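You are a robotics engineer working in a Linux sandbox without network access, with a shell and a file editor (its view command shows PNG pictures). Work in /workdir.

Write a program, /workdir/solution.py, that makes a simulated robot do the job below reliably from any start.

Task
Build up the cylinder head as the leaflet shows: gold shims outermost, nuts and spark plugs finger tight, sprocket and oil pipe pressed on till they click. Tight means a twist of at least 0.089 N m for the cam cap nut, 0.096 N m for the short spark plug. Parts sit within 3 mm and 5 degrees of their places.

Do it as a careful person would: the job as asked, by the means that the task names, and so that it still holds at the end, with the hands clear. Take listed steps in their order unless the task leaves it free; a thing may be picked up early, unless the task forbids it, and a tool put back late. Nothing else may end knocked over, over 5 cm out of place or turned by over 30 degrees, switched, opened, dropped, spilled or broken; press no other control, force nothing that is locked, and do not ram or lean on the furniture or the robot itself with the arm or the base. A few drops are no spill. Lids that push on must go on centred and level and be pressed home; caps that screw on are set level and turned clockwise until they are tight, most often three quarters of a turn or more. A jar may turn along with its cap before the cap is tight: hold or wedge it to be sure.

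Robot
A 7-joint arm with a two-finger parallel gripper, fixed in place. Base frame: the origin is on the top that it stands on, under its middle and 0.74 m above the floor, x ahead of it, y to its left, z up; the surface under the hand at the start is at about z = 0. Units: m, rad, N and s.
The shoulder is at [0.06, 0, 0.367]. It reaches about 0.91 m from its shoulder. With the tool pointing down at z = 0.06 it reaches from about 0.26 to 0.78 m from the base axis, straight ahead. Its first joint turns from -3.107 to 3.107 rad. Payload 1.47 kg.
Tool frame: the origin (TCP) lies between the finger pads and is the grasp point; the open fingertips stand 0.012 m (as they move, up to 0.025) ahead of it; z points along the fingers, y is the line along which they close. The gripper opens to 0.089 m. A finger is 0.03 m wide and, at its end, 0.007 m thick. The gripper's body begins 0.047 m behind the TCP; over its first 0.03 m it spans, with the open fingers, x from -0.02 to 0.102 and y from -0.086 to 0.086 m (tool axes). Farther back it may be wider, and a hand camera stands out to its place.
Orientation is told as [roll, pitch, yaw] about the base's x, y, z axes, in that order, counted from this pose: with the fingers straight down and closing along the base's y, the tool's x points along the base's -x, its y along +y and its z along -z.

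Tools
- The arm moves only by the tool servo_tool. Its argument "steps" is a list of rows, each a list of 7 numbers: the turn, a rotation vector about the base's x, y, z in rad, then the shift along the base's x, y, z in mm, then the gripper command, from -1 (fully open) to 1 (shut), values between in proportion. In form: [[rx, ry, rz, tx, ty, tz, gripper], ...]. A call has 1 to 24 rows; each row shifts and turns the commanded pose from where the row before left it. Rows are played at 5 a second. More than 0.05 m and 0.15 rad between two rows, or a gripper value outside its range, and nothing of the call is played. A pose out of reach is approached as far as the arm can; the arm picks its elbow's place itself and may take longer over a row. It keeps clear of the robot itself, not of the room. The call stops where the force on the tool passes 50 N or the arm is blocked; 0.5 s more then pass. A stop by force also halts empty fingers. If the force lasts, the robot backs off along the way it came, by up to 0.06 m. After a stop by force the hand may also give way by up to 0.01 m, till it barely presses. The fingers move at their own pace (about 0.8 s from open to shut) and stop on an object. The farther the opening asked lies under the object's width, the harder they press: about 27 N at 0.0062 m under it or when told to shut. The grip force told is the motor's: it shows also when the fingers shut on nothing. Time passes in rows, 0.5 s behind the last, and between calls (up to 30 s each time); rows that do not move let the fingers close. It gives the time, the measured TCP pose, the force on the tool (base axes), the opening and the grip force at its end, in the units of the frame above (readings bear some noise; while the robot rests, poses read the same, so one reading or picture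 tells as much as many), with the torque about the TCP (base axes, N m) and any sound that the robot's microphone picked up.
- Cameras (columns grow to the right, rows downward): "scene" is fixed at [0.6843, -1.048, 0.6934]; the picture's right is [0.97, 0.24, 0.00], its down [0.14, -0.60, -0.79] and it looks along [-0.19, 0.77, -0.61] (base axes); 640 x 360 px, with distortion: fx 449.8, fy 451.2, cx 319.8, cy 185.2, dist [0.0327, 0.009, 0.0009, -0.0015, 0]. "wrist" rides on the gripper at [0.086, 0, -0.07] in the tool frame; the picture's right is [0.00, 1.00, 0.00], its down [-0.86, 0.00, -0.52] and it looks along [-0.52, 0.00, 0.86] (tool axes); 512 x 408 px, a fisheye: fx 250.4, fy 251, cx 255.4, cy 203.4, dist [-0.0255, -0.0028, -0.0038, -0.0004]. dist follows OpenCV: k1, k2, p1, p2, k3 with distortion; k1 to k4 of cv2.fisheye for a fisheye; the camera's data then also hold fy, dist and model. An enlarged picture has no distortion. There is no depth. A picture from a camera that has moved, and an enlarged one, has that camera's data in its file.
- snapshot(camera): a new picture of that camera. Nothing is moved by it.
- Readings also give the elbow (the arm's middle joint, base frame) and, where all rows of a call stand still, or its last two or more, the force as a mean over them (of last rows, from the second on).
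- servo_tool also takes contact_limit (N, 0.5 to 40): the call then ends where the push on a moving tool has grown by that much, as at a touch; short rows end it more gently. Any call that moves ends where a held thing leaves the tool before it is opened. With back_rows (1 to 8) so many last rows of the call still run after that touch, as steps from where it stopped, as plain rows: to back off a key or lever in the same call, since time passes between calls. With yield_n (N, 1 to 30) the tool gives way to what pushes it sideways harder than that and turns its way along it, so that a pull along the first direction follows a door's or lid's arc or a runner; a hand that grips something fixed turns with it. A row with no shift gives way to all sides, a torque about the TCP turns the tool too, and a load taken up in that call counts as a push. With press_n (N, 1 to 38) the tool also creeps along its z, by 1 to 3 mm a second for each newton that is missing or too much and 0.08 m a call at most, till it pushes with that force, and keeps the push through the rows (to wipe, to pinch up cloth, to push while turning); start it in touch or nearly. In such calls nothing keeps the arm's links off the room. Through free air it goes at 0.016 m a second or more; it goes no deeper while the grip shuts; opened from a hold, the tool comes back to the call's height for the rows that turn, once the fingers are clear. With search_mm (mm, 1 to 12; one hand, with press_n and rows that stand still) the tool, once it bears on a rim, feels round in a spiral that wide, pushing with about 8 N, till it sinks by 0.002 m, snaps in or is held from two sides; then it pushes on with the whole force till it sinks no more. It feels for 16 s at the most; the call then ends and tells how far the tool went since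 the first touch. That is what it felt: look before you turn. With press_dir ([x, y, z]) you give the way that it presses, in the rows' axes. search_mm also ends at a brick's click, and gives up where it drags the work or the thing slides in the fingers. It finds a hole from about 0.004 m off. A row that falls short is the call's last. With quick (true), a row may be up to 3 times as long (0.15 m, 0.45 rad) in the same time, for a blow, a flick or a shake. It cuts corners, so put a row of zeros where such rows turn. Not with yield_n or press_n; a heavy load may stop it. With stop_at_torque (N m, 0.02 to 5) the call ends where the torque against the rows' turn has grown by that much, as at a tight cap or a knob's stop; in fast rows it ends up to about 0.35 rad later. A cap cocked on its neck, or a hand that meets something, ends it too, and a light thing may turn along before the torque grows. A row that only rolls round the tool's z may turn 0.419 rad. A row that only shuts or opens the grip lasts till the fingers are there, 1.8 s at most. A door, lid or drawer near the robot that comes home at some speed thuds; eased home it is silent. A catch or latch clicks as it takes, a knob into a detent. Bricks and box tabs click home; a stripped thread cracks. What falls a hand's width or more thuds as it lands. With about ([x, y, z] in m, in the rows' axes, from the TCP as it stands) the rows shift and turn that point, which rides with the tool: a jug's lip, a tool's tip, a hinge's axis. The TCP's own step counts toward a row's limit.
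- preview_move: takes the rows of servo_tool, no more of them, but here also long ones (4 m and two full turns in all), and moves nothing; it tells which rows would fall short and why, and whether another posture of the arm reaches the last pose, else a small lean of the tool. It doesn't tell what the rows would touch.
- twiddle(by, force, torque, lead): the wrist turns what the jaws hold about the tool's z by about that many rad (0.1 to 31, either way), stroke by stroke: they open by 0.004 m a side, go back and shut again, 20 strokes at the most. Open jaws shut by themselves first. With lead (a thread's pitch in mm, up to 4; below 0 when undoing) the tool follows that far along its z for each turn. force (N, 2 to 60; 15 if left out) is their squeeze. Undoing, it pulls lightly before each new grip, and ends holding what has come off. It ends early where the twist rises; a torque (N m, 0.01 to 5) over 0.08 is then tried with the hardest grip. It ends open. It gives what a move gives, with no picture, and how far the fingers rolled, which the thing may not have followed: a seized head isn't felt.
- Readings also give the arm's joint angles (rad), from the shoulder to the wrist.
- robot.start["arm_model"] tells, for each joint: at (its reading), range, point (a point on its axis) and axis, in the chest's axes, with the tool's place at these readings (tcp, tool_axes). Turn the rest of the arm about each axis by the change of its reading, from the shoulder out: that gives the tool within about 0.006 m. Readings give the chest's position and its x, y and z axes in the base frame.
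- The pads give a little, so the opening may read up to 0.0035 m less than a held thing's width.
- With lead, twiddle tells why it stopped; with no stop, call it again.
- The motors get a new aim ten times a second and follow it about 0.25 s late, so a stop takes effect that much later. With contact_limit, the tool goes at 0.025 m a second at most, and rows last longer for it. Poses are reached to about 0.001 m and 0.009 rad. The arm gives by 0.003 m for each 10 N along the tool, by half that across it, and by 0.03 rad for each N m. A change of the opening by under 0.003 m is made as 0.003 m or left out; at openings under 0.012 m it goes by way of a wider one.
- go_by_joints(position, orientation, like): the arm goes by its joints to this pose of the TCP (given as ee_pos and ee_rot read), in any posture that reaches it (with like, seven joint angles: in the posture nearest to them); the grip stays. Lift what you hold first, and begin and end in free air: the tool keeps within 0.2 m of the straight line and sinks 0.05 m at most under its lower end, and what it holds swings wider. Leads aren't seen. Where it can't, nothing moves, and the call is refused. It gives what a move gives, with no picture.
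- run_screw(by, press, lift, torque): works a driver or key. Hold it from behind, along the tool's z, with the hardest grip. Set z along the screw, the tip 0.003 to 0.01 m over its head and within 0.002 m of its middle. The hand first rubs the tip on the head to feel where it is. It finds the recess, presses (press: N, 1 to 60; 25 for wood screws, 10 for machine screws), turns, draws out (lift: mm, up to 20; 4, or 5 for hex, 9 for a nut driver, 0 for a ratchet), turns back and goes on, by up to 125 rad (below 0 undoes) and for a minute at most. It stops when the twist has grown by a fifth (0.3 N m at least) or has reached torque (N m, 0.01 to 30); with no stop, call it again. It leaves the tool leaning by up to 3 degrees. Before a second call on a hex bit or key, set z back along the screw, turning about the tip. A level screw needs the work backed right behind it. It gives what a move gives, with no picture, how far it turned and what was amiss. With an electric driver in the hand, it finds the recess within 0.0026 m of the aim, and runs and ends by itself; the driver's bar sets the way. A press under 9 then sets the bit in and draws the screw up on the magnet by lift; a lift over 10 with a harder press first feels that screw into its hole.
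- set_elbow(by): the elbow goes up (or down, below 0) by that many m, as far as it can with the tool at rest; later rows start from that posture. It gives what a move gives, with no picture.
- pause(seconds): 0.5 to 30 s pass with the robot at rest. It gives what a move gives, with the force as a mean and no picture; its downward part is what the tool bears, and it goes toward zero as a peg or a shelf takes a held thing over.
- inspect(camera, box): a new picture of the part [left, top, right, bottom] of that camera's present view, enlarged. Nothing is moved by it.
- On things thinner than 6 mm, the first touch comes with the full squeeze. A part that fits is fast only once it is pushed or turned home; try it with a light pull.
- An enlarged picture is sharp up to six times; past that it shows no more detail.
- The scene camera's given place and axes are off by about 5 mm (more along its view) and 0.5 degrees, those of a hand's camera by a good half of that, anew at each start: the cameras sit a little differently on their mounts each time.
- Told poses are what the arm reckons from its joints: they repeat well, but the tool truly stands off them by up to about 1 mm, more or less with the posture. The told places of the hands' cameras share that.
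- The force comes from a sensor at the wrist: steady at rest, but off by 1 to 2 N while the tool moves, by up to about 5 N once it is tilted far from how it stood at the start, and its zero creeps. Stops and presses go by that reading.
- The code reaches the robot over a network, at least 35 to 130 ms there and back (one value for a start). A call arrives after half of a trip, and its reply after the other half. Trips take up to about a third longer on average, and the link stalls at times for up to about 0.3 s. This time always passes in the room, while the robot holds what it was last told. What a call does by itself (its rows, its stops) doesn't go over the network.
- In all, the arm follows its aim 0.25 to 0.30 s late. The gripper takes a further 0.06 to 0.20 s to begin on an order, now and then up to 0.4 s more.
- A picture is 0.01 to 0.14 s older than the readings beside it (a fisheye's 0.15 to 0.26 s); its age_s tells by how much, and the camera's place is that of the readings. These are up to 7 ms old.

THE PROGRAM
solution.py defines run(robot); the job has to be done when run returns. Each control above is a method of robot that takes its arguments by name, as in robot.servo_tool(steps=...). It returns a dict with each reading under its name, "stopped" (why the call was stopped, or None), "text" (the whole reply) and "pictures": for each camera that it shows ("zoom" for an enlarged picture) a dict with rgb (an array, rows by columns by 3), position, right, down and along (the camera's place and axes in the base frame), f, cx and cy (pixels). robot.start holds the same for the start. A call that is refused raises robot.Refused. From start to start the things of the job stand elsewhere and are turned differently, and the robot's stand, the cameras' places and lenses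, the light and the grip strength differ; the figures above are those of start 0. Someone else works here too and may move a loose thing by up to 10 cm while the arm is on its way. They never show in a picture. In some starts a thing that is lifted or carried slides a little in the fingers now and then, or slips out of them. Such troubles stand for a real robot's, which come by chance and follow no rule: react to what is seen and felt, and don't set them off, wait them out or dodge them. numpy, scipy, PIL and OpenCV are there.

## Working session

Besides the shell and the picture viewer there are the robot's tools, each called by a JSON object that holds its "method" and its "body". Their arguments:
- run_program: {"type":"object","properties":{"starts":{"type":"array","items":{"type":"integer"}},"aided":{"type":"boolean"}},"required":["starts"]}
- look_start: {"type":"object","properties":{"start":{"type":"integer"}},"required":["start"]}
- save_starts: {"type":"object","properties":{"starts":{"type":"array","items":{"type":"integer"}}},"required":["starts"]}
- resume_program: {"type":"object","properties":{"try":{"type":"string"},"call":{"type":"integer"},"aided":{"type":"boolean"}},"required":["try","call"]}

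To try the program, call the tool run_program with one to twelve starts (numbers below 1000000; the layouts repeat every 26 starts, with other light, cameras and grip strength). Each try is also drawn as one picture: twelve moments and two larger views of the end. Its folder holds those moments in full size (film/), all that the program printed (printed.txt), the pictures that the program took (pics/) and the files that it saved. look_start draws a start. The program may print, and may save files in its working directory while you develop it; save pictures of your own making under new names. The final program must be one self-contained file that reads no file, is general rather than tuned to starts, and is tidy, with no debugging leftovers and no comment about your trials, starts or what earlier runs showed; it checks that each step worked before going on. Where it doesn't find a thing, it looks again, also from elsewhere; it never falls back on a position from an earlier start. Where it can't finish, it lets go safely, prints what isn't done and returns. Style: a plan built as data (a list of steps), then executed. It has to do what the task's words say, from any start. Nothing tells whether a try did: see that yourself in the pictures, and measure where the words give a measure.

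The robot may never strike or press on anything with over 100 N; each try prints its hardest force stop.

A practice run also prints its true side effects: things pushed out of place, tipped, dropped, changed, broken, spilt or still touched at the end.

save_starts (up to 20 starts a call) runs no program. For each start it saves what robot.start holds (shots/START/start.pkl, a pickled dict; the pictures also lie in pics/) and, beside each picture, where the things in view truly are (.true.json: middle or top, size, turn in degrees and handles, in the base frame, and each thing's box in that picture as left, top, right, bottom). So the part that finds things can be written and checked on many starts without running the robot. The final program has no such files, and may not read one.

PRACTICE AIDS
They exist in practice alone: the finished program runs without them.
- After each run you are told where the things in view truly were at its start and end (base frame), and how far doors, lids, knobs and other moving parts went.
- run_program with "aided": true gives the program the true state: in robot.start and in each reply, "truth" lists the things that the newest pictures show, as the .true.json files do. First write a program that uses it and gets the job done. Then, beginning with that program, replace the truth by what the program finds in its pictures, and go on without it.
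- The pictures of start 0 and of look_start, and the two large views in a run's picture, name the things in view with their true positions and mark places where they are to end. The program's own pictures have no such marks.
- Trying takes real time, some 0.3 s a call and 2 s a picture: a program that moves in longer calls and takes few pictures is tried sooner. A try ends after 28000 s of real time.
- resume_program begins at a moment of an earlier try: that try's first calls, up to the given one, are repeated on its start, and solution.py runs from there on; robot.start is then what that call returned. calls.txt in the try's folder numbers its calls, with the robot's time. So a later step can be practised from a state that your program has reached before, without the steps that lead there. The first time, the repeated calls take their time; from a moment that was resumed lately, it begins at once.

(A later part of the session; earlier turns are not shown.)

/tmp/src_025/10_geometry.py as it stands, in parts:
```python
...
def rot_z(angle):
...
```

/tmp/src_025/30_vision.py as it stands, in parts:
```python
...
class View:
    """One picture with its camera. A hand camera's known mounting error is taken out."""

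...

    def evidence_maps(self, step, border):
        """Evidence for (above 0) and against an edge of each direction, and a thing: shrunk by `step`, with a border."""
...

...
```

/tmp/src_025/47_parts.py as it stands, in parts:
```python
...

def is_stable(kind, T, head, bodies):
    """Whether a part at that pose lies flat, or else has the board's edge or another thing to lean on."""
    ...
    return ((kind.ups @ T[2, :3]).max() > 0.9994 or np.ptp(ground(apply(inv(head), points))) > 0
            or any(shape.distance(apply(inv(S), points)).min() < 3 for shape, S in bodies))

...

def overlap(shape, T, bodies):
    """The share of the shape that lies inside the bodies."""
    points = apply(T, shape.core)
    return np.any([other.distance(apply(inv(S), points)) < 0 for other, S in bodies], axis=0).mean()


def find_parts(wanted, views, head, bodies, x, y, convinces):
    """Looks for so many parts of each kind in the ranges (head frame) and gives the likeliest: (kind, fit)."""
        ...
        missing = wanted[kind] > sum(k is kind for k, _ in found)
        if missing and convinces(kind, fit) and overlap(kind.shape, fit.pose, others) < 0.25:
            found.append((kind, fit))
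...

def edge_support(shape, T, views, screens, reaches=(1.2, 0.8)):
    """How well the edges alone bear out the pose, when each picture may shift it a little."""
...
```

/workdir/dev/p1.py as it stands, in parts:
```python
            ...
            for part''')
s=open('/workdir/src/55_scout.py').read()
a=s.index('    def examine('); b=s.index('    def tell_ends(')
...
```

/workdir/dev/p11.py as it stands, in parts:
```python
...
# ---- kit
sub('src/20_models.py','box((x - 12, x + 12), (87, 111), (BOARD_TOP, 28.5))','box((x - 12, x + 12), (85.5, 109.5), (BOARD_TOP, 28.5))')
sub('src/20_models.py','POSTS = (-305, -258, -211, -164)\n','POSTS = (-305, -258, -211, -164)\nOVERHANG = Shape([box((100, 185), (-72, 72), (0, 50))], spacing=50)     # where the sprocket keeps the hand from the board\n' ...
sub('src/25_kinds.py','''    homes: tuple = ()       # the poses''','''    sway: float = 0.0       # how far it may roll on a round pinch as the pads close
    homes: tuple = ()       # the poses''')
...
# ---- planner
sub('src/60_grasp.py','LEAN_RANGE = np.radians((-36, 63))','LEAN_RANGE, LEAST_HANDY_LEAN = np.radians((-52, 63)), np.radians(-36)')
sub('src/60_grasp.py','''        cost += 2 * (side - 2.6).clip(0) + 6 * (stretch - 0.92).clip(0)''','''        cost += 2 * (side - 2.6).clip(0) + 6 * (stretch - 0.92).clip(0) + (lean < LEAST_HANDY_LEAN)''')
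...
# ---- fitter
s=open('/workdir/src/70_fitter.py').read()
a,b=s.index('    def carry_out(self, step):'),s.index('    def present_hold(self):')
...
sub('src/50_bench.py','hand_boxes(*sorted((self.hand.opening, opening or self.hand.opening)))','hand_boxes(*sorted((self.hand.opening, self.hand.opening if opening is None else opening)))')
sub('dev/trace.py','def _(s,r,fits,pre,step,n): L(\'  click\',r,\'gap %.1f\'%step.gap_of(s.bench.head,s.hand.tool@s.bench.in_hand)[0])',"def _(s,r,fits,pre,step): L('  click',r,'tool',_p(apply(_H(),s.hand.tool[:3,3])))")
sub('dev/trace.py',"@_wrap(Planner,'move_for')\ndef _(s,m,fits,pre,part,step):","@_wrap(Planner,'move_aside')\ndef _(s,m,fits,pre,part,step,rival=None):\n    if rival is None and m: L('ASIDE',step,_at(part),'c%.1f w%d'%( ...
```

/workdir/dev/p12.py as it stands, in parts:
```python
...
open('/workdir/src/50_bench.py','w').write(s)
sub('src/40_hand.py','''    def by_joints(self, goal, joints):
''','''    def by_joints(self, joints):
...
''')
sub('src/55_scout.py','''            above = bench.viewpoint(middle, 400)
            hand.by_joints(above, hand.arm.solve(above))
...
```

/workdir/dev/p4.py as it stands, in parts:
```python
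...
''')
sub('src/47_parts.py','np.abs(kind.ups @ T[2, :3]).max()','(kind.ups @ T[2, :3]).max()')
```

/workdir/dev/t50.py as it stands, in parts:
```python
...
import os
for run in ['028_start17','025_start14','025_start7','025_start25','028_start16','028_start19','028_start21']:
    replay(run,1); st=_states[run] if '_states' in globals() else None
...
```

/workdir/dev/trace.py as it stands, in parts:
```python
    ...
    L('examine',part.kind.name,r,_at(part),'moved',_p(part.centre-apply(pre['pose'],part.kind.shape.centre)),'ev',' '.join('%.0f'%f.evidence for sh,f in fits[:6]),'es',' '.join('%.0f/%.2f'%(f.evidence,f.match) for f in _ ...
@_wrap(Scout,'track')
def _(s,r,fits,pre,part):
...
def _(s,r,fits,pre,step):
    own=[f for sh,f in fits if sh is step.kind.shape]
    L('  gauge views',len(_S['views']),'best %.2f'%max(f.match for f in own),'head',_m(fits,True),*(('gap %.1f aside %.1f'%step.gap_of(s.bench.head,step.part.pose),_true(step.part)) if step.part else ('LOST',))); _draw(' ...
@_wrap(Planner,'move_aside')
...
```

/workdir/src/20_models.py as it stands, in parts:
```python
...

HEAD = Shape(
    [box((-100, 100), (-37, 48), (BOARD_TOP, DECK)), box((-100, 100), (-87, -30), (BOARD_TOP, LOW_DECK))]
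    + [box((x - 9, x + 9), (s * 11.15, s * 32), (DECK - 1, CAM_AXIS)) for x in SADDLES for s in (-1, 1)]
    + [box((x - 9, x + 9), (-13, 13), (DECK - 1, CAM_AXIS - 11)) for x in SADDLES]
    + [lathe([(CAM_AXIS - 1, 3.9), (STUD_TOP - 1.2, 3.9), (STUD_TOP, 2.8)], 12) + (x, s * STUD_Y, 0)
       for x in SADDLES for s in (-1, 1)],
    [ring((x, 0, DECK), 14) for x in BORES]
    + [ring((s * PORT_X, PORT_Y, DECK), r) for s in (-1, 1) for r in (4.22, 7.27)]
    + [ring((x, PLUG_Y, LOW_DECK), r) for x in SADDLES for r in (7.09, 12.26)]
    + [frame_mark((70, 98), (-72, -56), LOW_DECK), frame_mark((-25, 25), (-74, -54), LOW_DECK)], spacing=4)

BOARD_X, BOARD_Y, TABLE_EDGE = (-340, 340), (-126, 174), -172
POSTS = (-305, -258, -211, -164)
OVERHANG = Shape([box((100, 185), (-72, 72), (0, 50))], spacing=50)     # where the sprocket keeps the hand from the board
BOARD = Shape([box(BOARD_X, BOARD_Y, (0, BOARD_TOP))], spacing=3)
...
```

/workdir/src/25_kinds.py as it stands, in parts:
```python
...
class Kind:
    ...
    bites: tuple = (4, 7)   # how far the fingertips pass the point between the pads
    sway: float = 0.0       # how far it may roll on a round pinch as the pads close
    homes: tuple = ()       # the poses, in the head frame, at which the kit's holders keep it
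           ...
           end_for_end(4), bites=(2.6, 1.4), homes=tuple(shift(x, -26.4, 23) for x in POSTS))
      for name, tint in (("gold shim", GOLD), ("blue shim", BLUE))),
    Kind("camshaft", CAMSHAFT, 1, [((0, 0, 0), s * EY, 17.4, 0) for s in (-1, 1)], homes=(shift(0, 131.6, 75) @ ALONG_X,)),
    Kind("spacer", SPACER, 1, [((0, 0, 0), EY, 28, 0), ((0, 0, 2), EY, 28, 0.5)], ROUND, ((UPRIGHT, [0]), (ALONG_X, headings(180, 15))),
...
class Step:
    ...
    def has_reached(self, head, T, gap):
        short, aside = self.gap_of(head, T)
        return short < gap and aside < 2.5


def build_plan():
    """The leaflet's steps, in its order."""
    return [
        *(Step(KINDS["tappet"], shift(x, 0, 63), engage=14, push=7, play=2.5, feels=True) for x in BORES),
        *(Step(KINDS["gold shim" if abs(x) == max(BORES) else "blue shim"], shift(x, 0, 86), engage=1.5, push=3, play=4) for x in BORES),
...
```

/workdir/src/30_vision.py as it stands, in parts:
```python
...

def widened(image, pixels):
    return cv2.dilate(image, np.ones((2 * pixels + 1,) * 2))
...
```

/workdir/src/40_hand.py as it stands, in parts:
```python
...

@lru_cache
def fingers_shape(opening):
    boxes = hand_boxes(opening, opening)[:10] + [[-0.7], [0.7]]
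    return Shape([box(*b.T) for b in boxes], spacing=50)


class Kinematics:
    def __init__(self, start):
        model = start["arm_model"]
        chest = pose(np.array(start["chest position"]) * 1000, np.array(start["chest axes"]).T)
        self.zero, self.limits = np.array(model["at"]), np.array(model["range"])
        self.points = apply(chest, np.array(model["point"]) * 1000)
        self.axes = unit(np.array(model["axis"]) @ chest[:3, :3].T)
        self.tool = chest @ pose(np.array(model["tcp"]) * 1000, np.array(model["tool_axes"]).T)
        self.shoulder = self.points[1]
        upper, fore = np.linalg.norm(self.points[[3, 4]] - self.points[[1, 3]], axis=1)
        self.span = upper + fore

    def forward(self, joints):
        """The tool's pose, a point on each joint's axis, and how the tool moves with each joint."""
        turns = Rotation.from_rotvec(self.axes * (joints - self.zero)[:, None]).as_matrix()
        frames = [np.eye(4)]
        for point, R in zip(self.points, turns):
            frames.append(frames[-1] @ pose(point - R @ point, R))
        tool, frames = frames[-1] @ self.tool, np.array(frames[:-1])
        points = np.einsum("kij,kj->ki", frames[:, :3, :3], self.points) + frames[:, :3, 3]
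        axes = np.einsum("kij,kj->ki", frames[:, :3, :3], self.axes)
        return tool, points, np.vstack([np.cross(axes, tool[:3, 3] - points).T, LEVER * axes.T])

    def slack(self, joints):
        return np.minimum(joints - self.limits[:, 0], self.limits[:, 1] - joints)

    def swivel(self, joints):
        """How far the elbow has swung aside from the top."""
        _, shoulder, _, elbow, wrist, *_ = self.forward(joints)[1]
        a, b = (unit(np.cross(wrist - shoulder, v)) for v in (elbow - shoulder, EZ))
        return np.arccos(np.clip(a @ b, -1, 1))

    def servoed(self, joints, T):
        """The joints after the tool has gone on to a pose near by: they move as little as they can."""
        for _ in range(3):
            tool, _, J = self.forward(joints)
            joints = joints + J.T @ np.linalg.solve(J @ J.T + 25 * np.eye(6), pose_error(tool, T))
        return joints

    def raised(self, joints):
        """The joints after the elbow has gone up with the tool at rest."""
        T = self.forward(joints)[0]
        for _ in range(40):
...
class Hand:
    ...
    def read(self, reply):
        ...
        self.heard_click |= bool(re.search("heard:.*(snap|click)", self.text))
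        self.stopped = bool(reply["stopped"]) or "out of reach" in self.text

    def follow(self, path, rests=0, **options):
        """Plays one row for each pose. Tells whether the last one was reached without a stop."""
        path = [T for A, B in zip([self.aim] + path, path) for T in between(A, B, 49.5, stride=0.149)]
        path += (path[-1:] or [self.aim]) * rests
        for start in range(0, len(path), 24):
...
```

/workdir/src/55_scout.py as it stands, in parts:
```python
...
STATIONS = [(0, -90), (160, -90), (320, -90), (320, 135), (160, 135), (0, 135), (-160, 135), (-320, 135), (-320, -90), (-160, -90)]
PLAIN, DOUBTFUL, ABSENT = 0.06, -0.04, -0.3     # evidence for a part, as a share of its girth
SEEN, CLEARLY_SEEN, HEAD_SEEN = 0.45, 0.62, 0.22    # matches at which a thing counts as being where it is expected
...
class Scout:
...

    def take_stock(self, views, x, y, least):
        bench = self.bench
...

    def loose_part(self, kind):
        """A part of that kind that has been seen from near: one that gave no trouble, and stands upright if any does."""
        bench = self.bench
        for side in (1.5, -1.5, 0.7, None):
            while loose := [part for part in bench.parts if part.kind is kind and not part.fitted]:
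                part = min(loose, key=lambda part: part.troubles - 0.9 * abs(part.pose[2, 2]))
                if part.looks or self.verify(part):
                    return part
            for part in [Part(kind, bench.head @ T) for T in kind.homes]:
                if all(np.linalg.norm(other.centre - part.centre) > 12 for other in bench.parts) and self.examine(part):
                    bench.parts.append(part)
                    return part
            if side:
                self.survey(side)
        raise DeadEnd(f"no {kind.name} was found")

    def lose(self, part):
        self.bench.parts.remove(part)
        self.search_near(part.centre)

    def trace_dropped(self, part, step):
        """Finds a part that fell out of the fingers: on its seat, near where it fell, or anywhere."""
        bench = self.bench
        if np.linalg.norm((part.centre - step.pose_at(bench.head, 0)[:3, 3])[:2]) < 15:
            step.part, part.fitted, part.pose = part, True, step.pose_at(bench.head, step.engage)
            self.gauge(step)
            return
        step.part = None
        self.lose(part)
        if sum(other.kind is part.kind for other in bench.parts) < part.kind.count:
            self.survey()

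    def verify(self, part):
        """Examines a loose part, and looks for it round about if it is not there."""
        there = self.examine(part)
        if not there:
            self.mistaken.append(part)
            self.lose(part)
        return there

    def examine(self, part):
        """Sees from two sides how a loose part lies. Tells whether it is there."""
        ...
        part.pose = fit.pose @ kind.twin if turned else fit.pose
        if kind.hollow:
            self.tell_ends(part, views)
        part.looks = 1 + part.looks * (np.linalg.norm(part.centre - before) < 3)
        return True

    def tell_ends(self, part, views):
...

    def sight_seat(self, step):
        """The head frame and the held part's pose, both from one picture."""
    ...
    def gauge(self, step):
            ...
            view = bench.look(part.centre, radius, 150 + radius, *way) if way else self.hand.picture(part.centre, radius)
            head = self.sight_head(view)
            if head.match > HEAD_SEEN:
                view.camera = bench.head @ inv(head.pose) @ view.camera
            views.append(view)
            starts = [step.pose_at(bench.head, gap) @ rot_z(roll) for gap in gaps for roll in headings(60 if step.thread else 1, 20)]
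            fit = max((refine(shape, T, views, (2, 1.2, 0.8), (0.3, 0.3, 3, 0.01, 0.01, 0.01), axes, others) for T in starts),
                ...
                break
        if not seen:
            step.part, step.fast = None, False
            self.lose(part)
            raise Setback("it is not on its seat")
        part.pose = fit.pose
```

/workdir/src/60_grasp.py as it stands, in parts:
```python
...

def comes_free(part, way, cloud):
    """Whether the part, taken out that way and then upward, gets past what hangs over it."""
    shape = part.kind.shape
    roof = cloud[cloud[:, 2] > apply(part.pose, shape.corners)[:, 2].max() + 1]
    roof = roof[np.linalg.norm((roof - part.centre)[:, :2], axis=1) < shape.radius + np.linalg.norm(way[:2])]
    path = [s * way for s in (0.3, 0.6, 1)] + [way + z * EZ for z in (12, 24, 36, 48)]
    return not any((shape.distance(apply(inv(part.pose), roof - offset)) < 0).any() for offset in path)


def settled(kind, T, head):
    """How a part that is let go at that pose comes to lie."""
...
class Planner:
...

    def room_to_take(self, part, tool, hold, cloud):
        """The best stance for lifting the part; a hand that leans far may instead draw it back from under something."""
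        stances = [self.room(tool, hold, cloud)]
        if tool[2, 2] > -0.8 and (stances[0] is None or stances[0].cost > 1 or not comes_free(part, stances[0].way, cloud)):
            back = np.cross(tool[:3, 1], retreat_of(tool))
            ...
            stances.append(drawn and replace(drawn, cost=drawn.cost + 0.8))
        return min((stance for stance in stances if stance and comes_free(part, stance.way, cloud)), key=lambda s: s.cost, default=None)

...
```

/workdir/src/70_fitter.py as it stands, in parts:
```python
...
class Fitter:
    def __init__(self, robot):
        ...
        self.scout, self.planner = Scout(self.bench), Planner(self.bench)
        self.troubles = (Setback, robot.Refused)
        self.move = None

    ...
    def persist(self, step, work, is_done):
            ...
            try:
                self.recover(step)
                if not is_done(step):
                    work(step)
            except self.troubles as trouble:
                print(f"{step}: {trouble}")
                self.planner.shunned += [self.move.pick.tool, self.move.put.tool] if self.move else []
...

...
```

View /workdir/v/a.png

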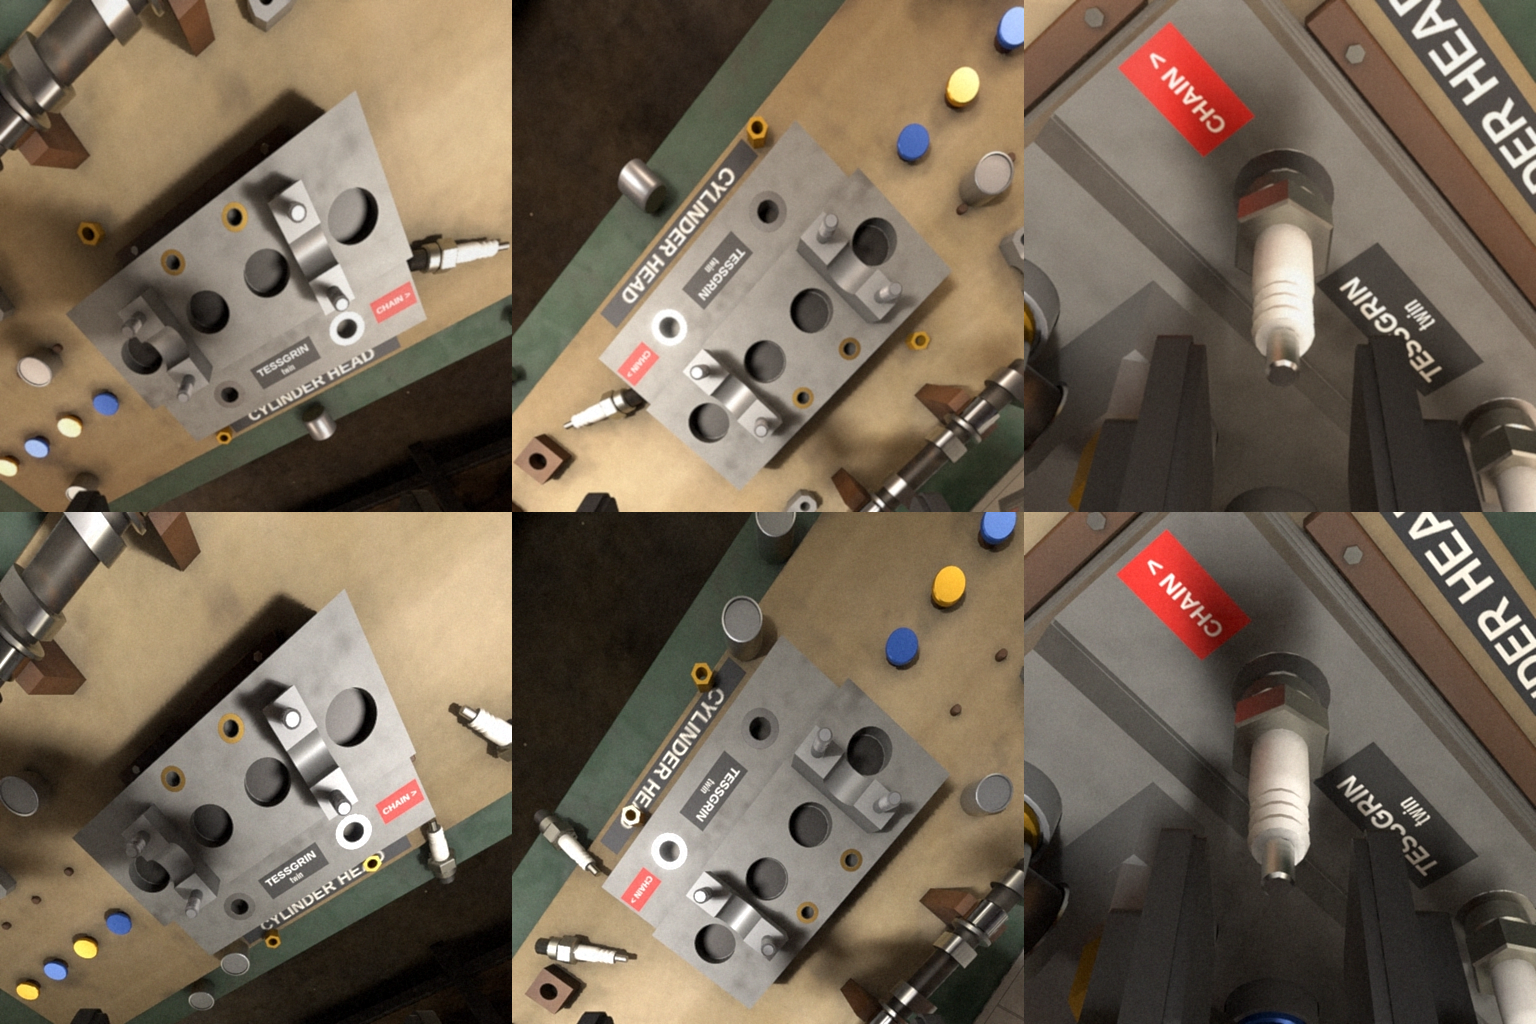

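```bash
cd /workdir; cp -r src /tmp/src_030; cd dev; cat > p13.py <<'E'
from sub import sub
# models
sub('src/20_models.py','''HEAD = Shape(
''','''STUDS = Shape([lathe([(CAM_AXIS - 1, 3.9), (STUD_TOP - 1.2, 3.9), (STUD_TOP, 2.8)], 12) + (x, s * STUD_Y, 0)
               for x in SADDLES for s in (-1, 1)])
HOLES = Shape([rod(62, DECK + 1, 14) + (x, 0, 0) for x in BORES] + [rod(47, LOW_DECK + 1, 7.1) + (x, PLUG_Y, 0) for x in SADDLES], spacing=50)
LABEL_SPANS = ((70, 98), (-72, -56)), ((-25, 25), (-74, -54))
LABELS = Shape([box(x, y, (LOW_DECK - 0.1, LOW_DECK)) for x, y in LABEL_SPANS], spacing=50)
HEAD = Shape(
''')
sub('src/20_models.py','''    + [lathe([(CAM_AXIS - 1, 3.9), (STUD_TOP - 1.2, 3.9), (STUD_TOP, 2.8)], 12) + (x, s * STUD_Y, 0)
       for x in SADDLES for s in (-1, 1)],
''','''    + [hull.points for hull in STUDS.hulls],
''')
sub('src/20_models.py','''[frame_mark((70, 98), (-72, -56), LOW_DECK), frame_mark((-25, 25), (-74, -54), LOW_DECK)]''','''[frame_mark(x, y, LOW_DECK) for x, y in LABEL_SPANS]''')
sub('src/25_kinds.py','''for s in (-1, 1)], homes=(shift(0, 131.6, 75) @ ALONG_X,)),''','''for s in (-1, 1)], rests=((ALONG_X, headings(360, 4)),),
         homes=(shift(0, 131.6, 75) @ ALONG_X,)),''')
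sub('src/30_vision.py','''    def evidence_maps(self''','''    def explain_head(self, bodies, head):
        """The same for things that lie on the head: of the head itself only its edges and labels are set aside."""
        self.explain(bodies, head)
        scale = self.scale_at(apply(head, HEAD.centre))
        known = self.mask([(LABELS, head), *self.fingers, *((shape, T) for shape, T in bodies if T[2, 3] > 40)], round(scale))
        _, pixels, normals = outline(HEAD, head, self)
        along = normals[:, ::-1] * (2 * scale, -2 * scale)
        cv2.polylines(known, np.stack([pixels - along, pixels + along], 1).round().astype(np.int32), False, 1, round(2 * scale))
        bare = self.mask([(HEAD, head)], round(1.5 * scale)) > known
        self.free, self.telling = self.free | bare, self.telling | bare

    def evidence_maps(self''')
sub('src/47_parts.py','''def edge_support(''','''@lru_cache
def attitudes_of(kind):
    """The attitudes in which the part rests, and enough others to come near to any in which it may lean."""
    ends = [np.eye(4)] + [kind.twin] * (kind.twin is not None)
    alike = Rotation.from_matrix([(end @ S)[:3, :3] for end in ends for S in kind.symmetries])
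    found = [Rotation.from_matrix((rot_z(a) @ attitude)[:3, :3]) for attitude, angles in kind.rests for a in angles]
    pool = Rotation.random(20000, random_state=0)
    pool = pool[(pool.as_matrix()[:, 2] @ np.vstack([kind.ups, EZ]).T).max(1) > 0.7].as_quat()
    for attitude in found:
        pool = pool[np.abs(pool @ (attitude * alike).as_quat().T).max(1) < np.cos(np.clip(3 / kind.shape.radius, 0.13, 0.18))]
        if attitude is found[-1] and len(pool):
            found.append(Rotation.from_quat(pool[0]))
    return [pose(rotation=attitude.as_matrix()) @ pose(-kind.shape.centre) for attitude in found]


def nearness(points, bodies):
    return np.min([shape.distance(apply(inv(T), points)) for shape, T in bodies], axis=0)


def find_on_head(kind, views, head, bodies):
    """The likeliest way in which a part of that kind lies on the head, whichever way up."""
    shape, grain, guesses = kind.shape, np.clip(kind.shape.radius / 12, 2, 4), []
    cell = box(*(np.arange(-half, half, grain) for half in (30, 38, 18))) @ head[:3, :3].T
    for view in views:
        view.explain_head(bodies, head)
    for middle in apply(head, box((-85, -25, 35, 95), (-55, 20), (80, 116))):
        gaps = nearness(middle + cell, bodies)
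        moves = cell[None, (gaps > -3) & (gaps < shape.radius + 2)]
        if moves.size:
            colour, best = 60 * tinted(kind, views, middle + moves), []
            for T in attitudes_of(kind):
                score = (match_map(shape, pose(middle) @ T, views, moves, grain) + colour)[0]
                best.append((score.max(), pose(middle + moves[0, score.argmax()]) @ T))
            guesses += sorted(best, key=lambda guess: -guess[0])[:8]
    fits = [refine(shape, T, views, (2 * grain, 3, 2, 1.2, 0.8), screens=bodies) for _, T in sorted(guesses, key=lambda guess: -guess[0])[:40]]

    def is_borne(fit):
        core = apply(fit.pose, shape.core)
        sunk = (nearness(core, bodies) < 0) & (nearness(core, [(HOLES, head)]) > 0)
        return sunk.mean() < 0.2 and nearness(apply(fit.pose, shape.skin), bodies).min() < 2.5

    return max(filter(is_borne, fits), key=lambda fit: fit.evidence, default=Fit(head))


def edge_support(''')
sub('src/47_parts.py','''            or any(shape.distance(apply(inv(S), points)).min() < 3 for shape, S in bodies))''','''            or nearness(points, bodies).min() < 3)''')
sub('src/47_parts.py','''def overlap(shape, T, bodies):
    """The share of the shape that lies inside the bodies."""
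    points = apply(T, shape.core)
    return np.any([other.distance(apply(inv(S), points)) < 0 for other, S in bodies], axis=0).mean()


''','')
sub('src/47_parts.py','overlap(kind.shape, fit.pose, others) < 0.25','(nearness(apply(fit.pose, kind.shape.core), others) < 0).mean() < 0.25')
sub('src/47_parts.py','''def nearness(points, bodies):
    return np.min([shape.distance(apply(inv(T), points)) for shape, T in bodies], axis=0)


''','')
sub('src/47_parts.py','''def is_stable(''','''def nearness(points, bodies):
    """A lower bound of each point's distance from the bodies, below 0 inside."""
    return np.min([shape.distance(apply(inv(T), points)) for shape, T in bodies], axis=0)


def is_stable(''')
E
python3 p13.py; cat > t51.py <<'E'
from lib import *
import time
for k in KINDS.values():
    t=time.time(); print(k.name,'r%.0f'%k.shape.radius,len(attitudes_of(k)),'%.1fs'%(time.time()-t))
run='028_start16'
b=replay(run,20)[1]; m=__import__('lib')._states[run][19]['mounting']
views=[]
for n in (1,2,3):
    v=replay(run,n)[0]; v.camera=v.told@m; views.append(v)
for name in ('nut','gold shim','tappet','plug','cap'):
    k=KINDS[name]; t=time.time(); f=find_on_head(k,views,b.head,b.bodies())
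    print(name,'%.0fs'%(time.time()-t),'ev %.2f match %.2f'%(f.evidence/k.shape.girth,f.match),show(inv(b.head)@f.pose),flush=True)
mont([(v.rgb[:,:,::-1]*(0.35+0.65*v.telling[...,None])).astype(np.uint8) for v in views],3,'/workdir/v/a.png')
E
python3 t51.py
```

```text
plug r37 136 0.1s
tappet r18 46 0.1s
nut r10 94 0.1s
cap r34 806 0.2s
gold shim r11 14 0.0s
blue shim r11 14 0.0s
camshaft r115 803 0.1s
spacer r15 41 0.1s
sprocket r27 26 0.0s
oil pipe r37 605 0.1s
nut 11s ev 0.05 match 0.43 p[33.1 32.9 83. ] z[ 1.   -0.02  0.05] x[ 0.05  0.74 -0.67]
gold shim 6s ev 0.05 match 0.59 p[-19.3   2.1  81.2] z[-0.14 -0.35 -0.92] x[ 0.99 -0.05 -0.13]
tappet 9s ev -0.03 match 0.30 p[ 44.7  22.4 114.3] z[-0.06 -1.   -0.06] x[ 0.49  0.03 -0.87]
plug 15s ev -0.07 match 0.36 p[-92.6  -4.2  63.6] z[0.71 0.17 0.68] x[ 0.7 -0.1 -0.7]
cap 56s ev -0.08 match 0.34 p[ 51.3   9.3 105.7] z[-0.99 -0.13  0.02] x[ 0.12 -0.87  0.48]
```

```bash
cd /workdir/dev; cat > p14.py <<'E'
from sub import sub
sub('src/47_parts.py','np.cos(np.clip(3 / kind.shape.radius, 0.13, 0.18))','np.cos(0.13)')
sub('src/30_vision.py','''        """The same for things that lie on the head: of the head itself only its edges and labels are set aside."""
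        self.explain(bodies, head)
        scale = self.scale_at(apply(head, HEAD.centre))
        known = self.mask([(LABELS, head), *self.fingers, *((shape, T) for shape, T in bodies if T[2, 3] > 40)], round(scale))
        _, pixels, normals = outline(HEAD, head, self)
        along = normals[:, ::-1] * (2 * scale, -2 * scale)
        cv2.polylines(known, np.stack([pixels - along, pixels + along], 1).round().astype(np.int32), False, 1, round(2 * scale))
        bare = self.mask([(HEAD, head)], round(1.5 * scale)) > known
        self.free, self.telling = self.free | bare, self.telling | bare
''','''        """The same for things that lie on the head: of it and its parts only the edges and labels are set aside."""
        self.explain(bodies, head)
        scale = self.scale_at(apply(head, HEAD.centre))
        built = [(HEAD, head)] + [(shape, T) for shape, T in bodies if is_on_head(apply(T, shape.centre), head)]
        known = self.mask([(LABELS, head), *self.fingers], round(scale))
        for shape, T in built:
            _, pixels, normals = outline(shape, T, self, [body for body in built if body[1] is not T])
            along = normals[:, ::-1] * (0.5, -0.5) * shape.spacing * scale
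            cv2.polylines(known, np.stack([pixels - along, pixels + along], 1).round().astype(np.int32), False, 1, round(1.6 * scale))
        self.telling = self.telling | (self.mask(built, round(1.5 * scale)) > known)
        self.free = self.free | (self.mask(built[:1], round(1.5 * scale)) > self.mask(built[1:], round(scale)))
''')
sub('src/20_models.py','''

BOARD_X, BOARD_Y''','''

BOARD_X, BOARD_Y''')
sub('src/30_vision.py','''def widened(''','''def is_on_head(point, head, margin=35):
    """Whether the point lies over the head, or within the margin of it."""
    u, v, z = apply(inv(head), point)
    return z > LOW_DECK + 1 and abs(u) < 100 + margin and -87 - margin < v < 48 + margin


def widened(''')
sub('src/25_kinds.py','''        return short < gap and aside < 2.5
''','''        return short < gap and aside < 2.5

    def is_entered(self, head, T):
        """Whether a part at that pose stands square in the way in."""
        goal = nearest_to(T, self.pose_at(head, 0) @ self.kind.symmetries)
        return self.has_reached(head, T, self.engage + 2) and np.trace(self.correction(T, goal)) > 3.99
''')
sub('src/40_hand.py','''in self.text

    def follow''','''in self.text
        if "held thing left the tool" in self.text:
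            self.aim = self.tool
            raise Setback("it slipped out of the fingers")

    def follow''')
# scout
sub('src/55_scout.py','''PLAIN, DOUBTFUL, ABSENT = 0.06, -0.04, -0.3 ''','''MARKED, PLAIN, DOUBTFUL, ABSENT = 0.12, 0.06, -0.04, -0.3 ''')
sub('src/55_scout.py','''    def take_stock(''','''    def search_head(self, part):
        """Looks for a part that may have fallen on the head. Tells whether it is there."""
        bench, kind, before = self.bench, part.kind, part.centre
        views = [self.fitted_to_head(bench.look(apply(bench.head, (0, -20, DECK + 10)), 125, 270, side, slant))
                 for side, slant in ((-0.8, -0.5), (-0.8, 0.4), (0.8, 0.4), (0.8, -0.5))]
        fit = find_on_head(kind, views, bench.head, bench.bodies([part]))
        if fit.evidence < MARKED * kind.shape.girth:
            return False
        part.pose = fit.pose @ kind.twin if kind.twin is not None and fit.pose[2, 2] < 0 else fit.pose
        self.note_look(part, views, before)
        return True

    def search_holders(self, kind, place, reach):
        """Looks for a missing part in its holders within reach of the place. Tells whether it is there."""
        bench = self.bench
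        for part in [Part(kind, bench.head @ T) for T in kind.homes]:
            is_vacant = all(np.linalg.norm(other.centre - part.centre) > 12 for other in bench.parts)
            if is_vacant and np.linalg.norm((part.centre - place)[:2]) < reach and self.examine(part):
                bench.parts.append(part)
                return True
        return False

    def take_stock(''')
a=open('/workdir/src/55_scout.py').read()
i=a.index('    def loose_part('); j=a.index('    def examine(')
a=a[:i]+'''    def loose_part(self, kind):
        """A part of that kind that has been seen from near: one astray on the head, else one that gave no trouble and stands upright."""
        bench = self.bench
        for attempt, side in enumerate((1.5, -1.5, 0.7, None)):
            while loose := [part for part in bench.parts if part.kind is kind and not part.fitted]:
                part = min(loose, key=lambda part: part.troubles - 0.9 * abs(part.pose[2, 2]) - 5 * is_on_head(part.centre, bench.head))
                if part.looks or self.verify(part):
                    return part
            if self.search_holders(kind, np.zeros(3), np.inf):
                return bench.parts[-1]
            if attempt == 1 and self.search_head(part := Part(kind, bench.head)):
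                bench.parts.append(part)
                return part
            if side:
                self.survey(side)
        raise DeadEnd(f"no {kind.name} was found")

    def lose(self, part):
        self.bench.parts.remove(part)
        if not self.search_holders(part.kind, part.centre, 40):
            self.search_near(part.centre)

    def trace_dropped(self, part, step):
        """Finds a part that fell out of the fingers."""
        if np.linalg.norm((part.centre - apply(step.pose_at(self.bench.head, 0), part.kind.shape.centre))[:2]) < 15:
            step.part, part.fitted, part.pose = part, True, step.pose_at(self.bench.head, step.engage)
            self.gauge(step)
        elif not (is_on_head(part.centre, self.bench.head, 70) and self.trace_on_head(part, step)):
            self.trace_on_bench(part, step)

    def trace_on_head(self, part, step):
        """Tells whether the part is on the head, be it in the way in or astray."""
        if not self.search_head(part):
            return False
        part.fitted = step.is_entered(self.bench.head, part.pose)
        step.part, step.fast = (part, step.fast) if part.fitted else (None, False)
        return True

    def trace_on_bench(self, part, step):
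        step.part, step.fast = None, False
        self.lose(part)
        if sum(other.kind is part.kind for other in self.bench.parts) < part.kind.count:
            self.survey()

    def verify(self, part):
        """Examines a loose part, and looks for it round about if it is not there."""
        there = self.search_head(part) if is_on_head(part.centre, self.bench.head) else self.examine(part)
        if not there:
            self.mistaken.append(part)
            self.lose(part)
        return there

'''+a[j:]
open('/workdir/src/55_scout.py','w').write(a)
sub('src/55_scout.py','''        if kind.hollow:
            self.tell_ends(part, views)
        part.looks = 1 + part.looks * (np.linalg.norm(part.centre - before) < 3)
        return True
''','''        self.note_look(part, views, before)
        return True

    def note_look(self, part, views, place_before):
        if part.kind.hollow:
            self.tell_ends(part, views)
        part.looks = 1 + part.looks * (np.linalg.norm(part.centre - place_before) < 3)
''')
sub('src/55_scout.py','''    def sight_seat(''','''    def fitted_to_head(self, view):
        """The view, with its camera placed by how the head shows in it."""
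        head = self.sight_head(view)
        if head.match > HEAD_SEEN:
            view.camera = self.bench.head @ inv(head.pose) @ view.camera
        return view

    def sight_seat(''')
sub('src/55_scout.py','''            head = self.sight_head(view)
            if head.match > HEAD_SEEN:
                view.camera = bench.head @ inv(head.pose) @ view.camera
            views.append(view)
''','''            views.append(self.fitted_to_head(view))
''')
sub('src/55_scout.py','''        if not seen:
            step.part, step.fast = None, False
            self.lose(part)
            raise Setback("it is not on its seat")
        part.pose = fit.pose''','''        if seen:
            part.pose = fit.pose
        if not (seen and step.has_reached(bench.head, part.pose, step.thread + step.play + 1)) and not self.trace_on_head(part, step) and not seen:
            self.trace_on_bench(part, step)
        if not step.part:
            raise Setback("it is not on its seat")''')
# grasp
sub('src/60_grasp.py','''def comes_free(part, way, cloud):
    """Whether the part, taken out that way and then upward, gets past what hangs over it."""
    shape = part.kind.shape
    roof = cloud[cloud[:, 2] > apply(part.pose, shape.corners)[:, 2].max() + 1]
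    roof = roof[np.linalg.norm((roof - part.centre)[:, :2], axis=1) < shape.radius + np.linalg.norm(way[:2])]
    path = [s * way for s in (0.3, 0.6, 1)] + [way + z * EZ for z in (12, 24, 36, 48)]
    return not any((shape.distance(apply(inv(part.pose), roof - offset)) < 0).any() for offset in path)


''','')
sub('src/60_grasp.py','''    def room_to_take(''','''    def comes_free(self, part, way, cloud):
        """Whether the part, taken out that way and then upward, gets past what hangs over it. It slides off a stud."""
        shape = part.kind.shape
        roof = cloud[cloud[:, 2] > apply(part.pose, shape.corners)[:, 2].max() + 1]
        roof = roof[np.linalg.norm((roof - part.centre)[:, :2], axis=1) < shape.radius + np.linalg.norm(way[:2])]
        roof = roof[nearness(roof, [(STUDS, self.bench.head)]) > 0.5]
        path = [s * way for s in (0.3, 0.6, 1)] + [way + z * EZ for z in (12, 24, 36, 48)]
        return part.fitted or not any((shape.distance(apply(inv(part.pose), roof - offset)) < 0).any() for offset in path)

    def room_to_take(''')
sub('src/60_grasp.py',' comes_free(part, stances',' self.comes_free(part, stances')
sub('src/60_grasp.py','and comes_free(part, stance.way','and self.comes_free(part, stance.way')
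# fitter
sub('src/70_fitter.py','''        hand.set_opening(0)
        if not -3.5''','''        hand.set_opening(0)
        for aside in np.copysign(1, apply(inv(hand.tool), tool[:3, 3])[0]) * np.array([1.6, -3.2]) if part.kind.snug else ():
            if hand.opening > hold.width + 2.5:
                hand.set_opening(hand.opening + 6)
                hand.line(hand.aim @ shift(aside), rests=1)
                hand.set_opening(0)
        if not -3.5''')
sub('src/25_kinds.py','''    sway: float''','''    snug: bool = False      # the pads only just fit between two shoulders, and try a little aside if they catch on one
    sway: float''')
sub('src/25_kinds.py','''         homes=(shift(0, 131.6, 75)''','''         snug=True, homes=(shift(0, 131.6, 75)''')
sub('src/70_fitter.py','''        self.troubles = (Setback, robot.Refused)
''','''        self.troubles = (Setback, robot.Refused, ValueError, cv2.error)     # the last two: a picture with nothing in it to fit
''')
sub('src/70_fitter.py','''        try:
            self.recover(step)
        except self.troubles as trouble:
            print(f"{step}: {trouble}")
        self.hand.line(shift(z=max(0, 260 - self.hand.aim[2, 3])) @ self.hand.aim)
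''','''        for _ in range(3):
            try:
                self.recover(step)
                self.hand.line(shift(z=max(0, 260 - self.hand.aim[2, 3])) @ self.hand.aim)
                return
            except self.troubles as trouble:
                print(f"{step}: {trouble}")
''')
E
python3 p14.py; grep -n "_read\b\|_read0" trace.py; cat subset.py mksub.py quick.py
```

```text
17:_read0=Hand.read
18:def _read(s,r):
19:    _read0(s,r); _S['t']=r.get('t',0)
23:Hand.read=_read

_SUB={(0.31, -0.4, 0.31): [9, 11, 12], (0.44, 0.3, 0.29): [8, 9, 10, 15, 16, 17, 18, 19], (0.45, -0.09, 0.36): [8, 9, 10, 15, 16, 17, 18, 19], (0.42, 0.19, 0.36): [8, 9, 10, 15, 16, 17, 18, 19]}
_bp0=build_plan; _run1=run
def run(robot):
    global build_plan
    k=min(_SUB,key=lambda p:np.linalg.norm(np.array(p)-robot.start['ee_pos'])); ix=_SUB[k] if np.linalg.norm(np.array(k)-robot.start['ee_pos'])<0.012 else range(20)
    build_plan=lambda:[_bp0()[i] for i in ix]
    _run1(robot)
# mksub.py 18:cap0,nut0,nut1 4:... -> dev/subset.py ; indices into the plan
import sys,pickle
T={}
for a in sys.argv[1:]:
    s,ix=a.split(':'); st=pickle.load(open(f'/workdir/shots/{s}/start.pkl','rb'))
    T[tuple(round(x,2) for x in st['ee_pos'])]=[k for r in ix.split(',') for k in (range(int(r.split('-')[0]),int(r.split('-')[-1])+1))]
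open('/workdir/dev/subset.py','w').write('''
_SUB=%r
_bp0=build_plan; _run1=run
def run(robot):
    global build_plan
    k=min(_SUB,key=lambda p:np.linalg.norm(np.array(p)-robot.start['ee_pos'])); ix=_SUB[k] if np.linalg.norm(np.array(k)-robot.start['ee_pos'])<0.012 else range(20)
    build_plan=lambda:[_bp0()[i] for i in ix]
    _run1(robot)
'''%T); print(T)
QUICK=True
```

```bash
cd /workdir/dev; python3 - <<'E'
from sub import sub
sub('src/25_kinds.py','> 3.99','> 3.98')
sub('dev/trace.py','''    _read0(s,r); _S['t']=r.get('t',0)
''','''    try: _read0(s,r)
    finally: _read1(s,r)
def _read1(s,r):
    _S['t']=r.get('t',0)
''')
sub('dev/trace.py','''@_wrap(Scout,'track')''','''@_wrap(Scout,'search_head')
def _(s,r,fits,pre,part):
    own=sorted([f for sh,f in fits if sh is part.kind.shape and f.length],key=lambda f:-f.evidence); g=part.kind.shape.girth
    L('SEARCH',part.kind.name,r,_at(part),'pics',_S['views'][0].n,' '.join('%.2f/%.2f'%(f.evidence/g,f.match)+_p(apply(_H()@f.pose,part.kind.shape.centre)) for f in own[:3]),_true(part),'%.0fs'%(_time.time()-pre['t']))
    _draw('search',[(part.kind.shape,part.pose if r else own[0].pose)])
@_wrap(Scout,'track')''')
sub('dev/trace.py','''    L('  gauge views',len(_S['views'])''','''    L('  gauge views',len(_S['views'])''')
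E
cat > drop.py <<'E'

# ---- development: lets parts fall over the head, to practise finding them again
_D=dict(armed=None,seen=set(),rng=None)
TRIES=7
_ins0=Fitter.insert
def _ins(s,step):
    if _D['rng'] is None: _D['rng']=np.random.default_rng(int(abs(s.bench.head[0,3])*10)+DROP_SEED)
    if id(step) not in _D['seen']:
        _D['seen'].add(id(step)); _D['armed']=step if _D['rng'].random()<DROP_SHARE.get(step.kind.name,DROP_SHARE['']) else None
    try: _ins0(s,step)
    finally: _D['armed']=None
Fitter.insert=_ins
_pl1=Bench.play
def _pl2(s,legs):
    step,rng,hand=_D['armed'],_D['rng'],s.hand
    if not (step and s.held and legs): return _pl1(s,legs)
    _D['armed']=None; leg=legs[-1]; c=s.held.kind.shape.centre
    over=[k for k,T in enumerate(leg) if is_on_head(apply(T@s.in_hand,c),s.head,25)]
    if not over: return _pl1(s,legs)
    if rng.random()<0.5:
        _pl1(s,legs); hand.line(shift(*rng.uniform(-1,1,2),rng.uniform(0,18))@hand.aim); rest=[hand.aim]*2
    else:
        k=max(0,rng.choice(over)-2)
        _pl1(s,legs[:-1]+[leg[:k+1]]); rest=(leg[k+1:]+[leg[-1]]*2)[:3]
    hand.command=grip_command(hand.opening+9); hand.follow(rest); hand.set_opening(0)
    L('DROP',step,'at',_p(apply(_H()@hand.tool@s.in_hand,c)),'w%.1f'%hand.opening)
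    raise Setback('dropped on purpose')
Bench.play=_pl2
_co0=Fitter.carry_out
def _co(s,step,later):
    try: _co0(s,step,later)
    except DeadEnd as e:
        L('FAILED',step,e)
        try: s.recover(step)
        except Exception: pass
        s.bench.parts=[p for p in s.bench.parts if p.fitted or p.troubles<4]
Fitter.carry_out=_co
_lp0=Scout.loose_part
def _lp(s,kind):
    if not [p for p in s.bench.parts if p.kind is kind and not p.fitted] and any(st.kind is kind for st in [_D.get('last')] if st) is False and kind.name in _D.setdefault('dropped',set()): raise DeadEnd('dev: none left')
    return _lp0(s,kind)
Scout.loose_part=_lp
_td0=Scout.trace_dropped
def _td(s,part,step): _D.setdefault('dropped',set()).add(part.kind.name); _td0(s,part,step)
Scout.trace_dropped=_td
E
echo "DROP_SEED=1; DROP_SHARE={'':0.6,'camshaft':0.3}" > dropcfg.py; cd ..; ./build.sh dev/devlog.py dev/quick.py dev/trace.py dev/dropcfg.py dev/drop.py; cd dev; python3 t51.py
```

```text
2450 solution.py
plug r37 136 0.1s
tappet r18 71 0.2s
nut r10 228 0.1s
cap r34 806 0.2s
gold shim r11 26 0.0s
blue shim r11 26 0.0s
camshaft r115 803 0.1s
spacer r15 71 0.2s
sprocket r27 26 0.0s
oil pipe r37 605 0.1s
nut 18s ev 0.02 match 0.41 p[46.9 33.6 85.4] z[-1.    0.04  0.04] x[0.05 0.72 0.69]
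gold shim 7s ev 0.06 match 0.63 p[-19.3   1.1  79.5] z[-0.49  0.31 -0.82] x[-0.71  0.4   0.58]
tappet 11s ev -0.13 match 0.53 p[21.6  1.8 58.3] z[-0.   -0.08  1.  ] x[ 0.99 -0.12 -0.01]
plug 15s ev -0.07 match 0.32 p[-92.5   0.8  60. ] z[ 0.6  -0.11  0.79] x[ 0.12 -0.97 -0.22]
cap 57s ev -0.09 match 0.34 p[ 51.3   9.3 105.7] z[-0.99 -0.13  0.02] x[ 0.12 -0.87  0.48]
```

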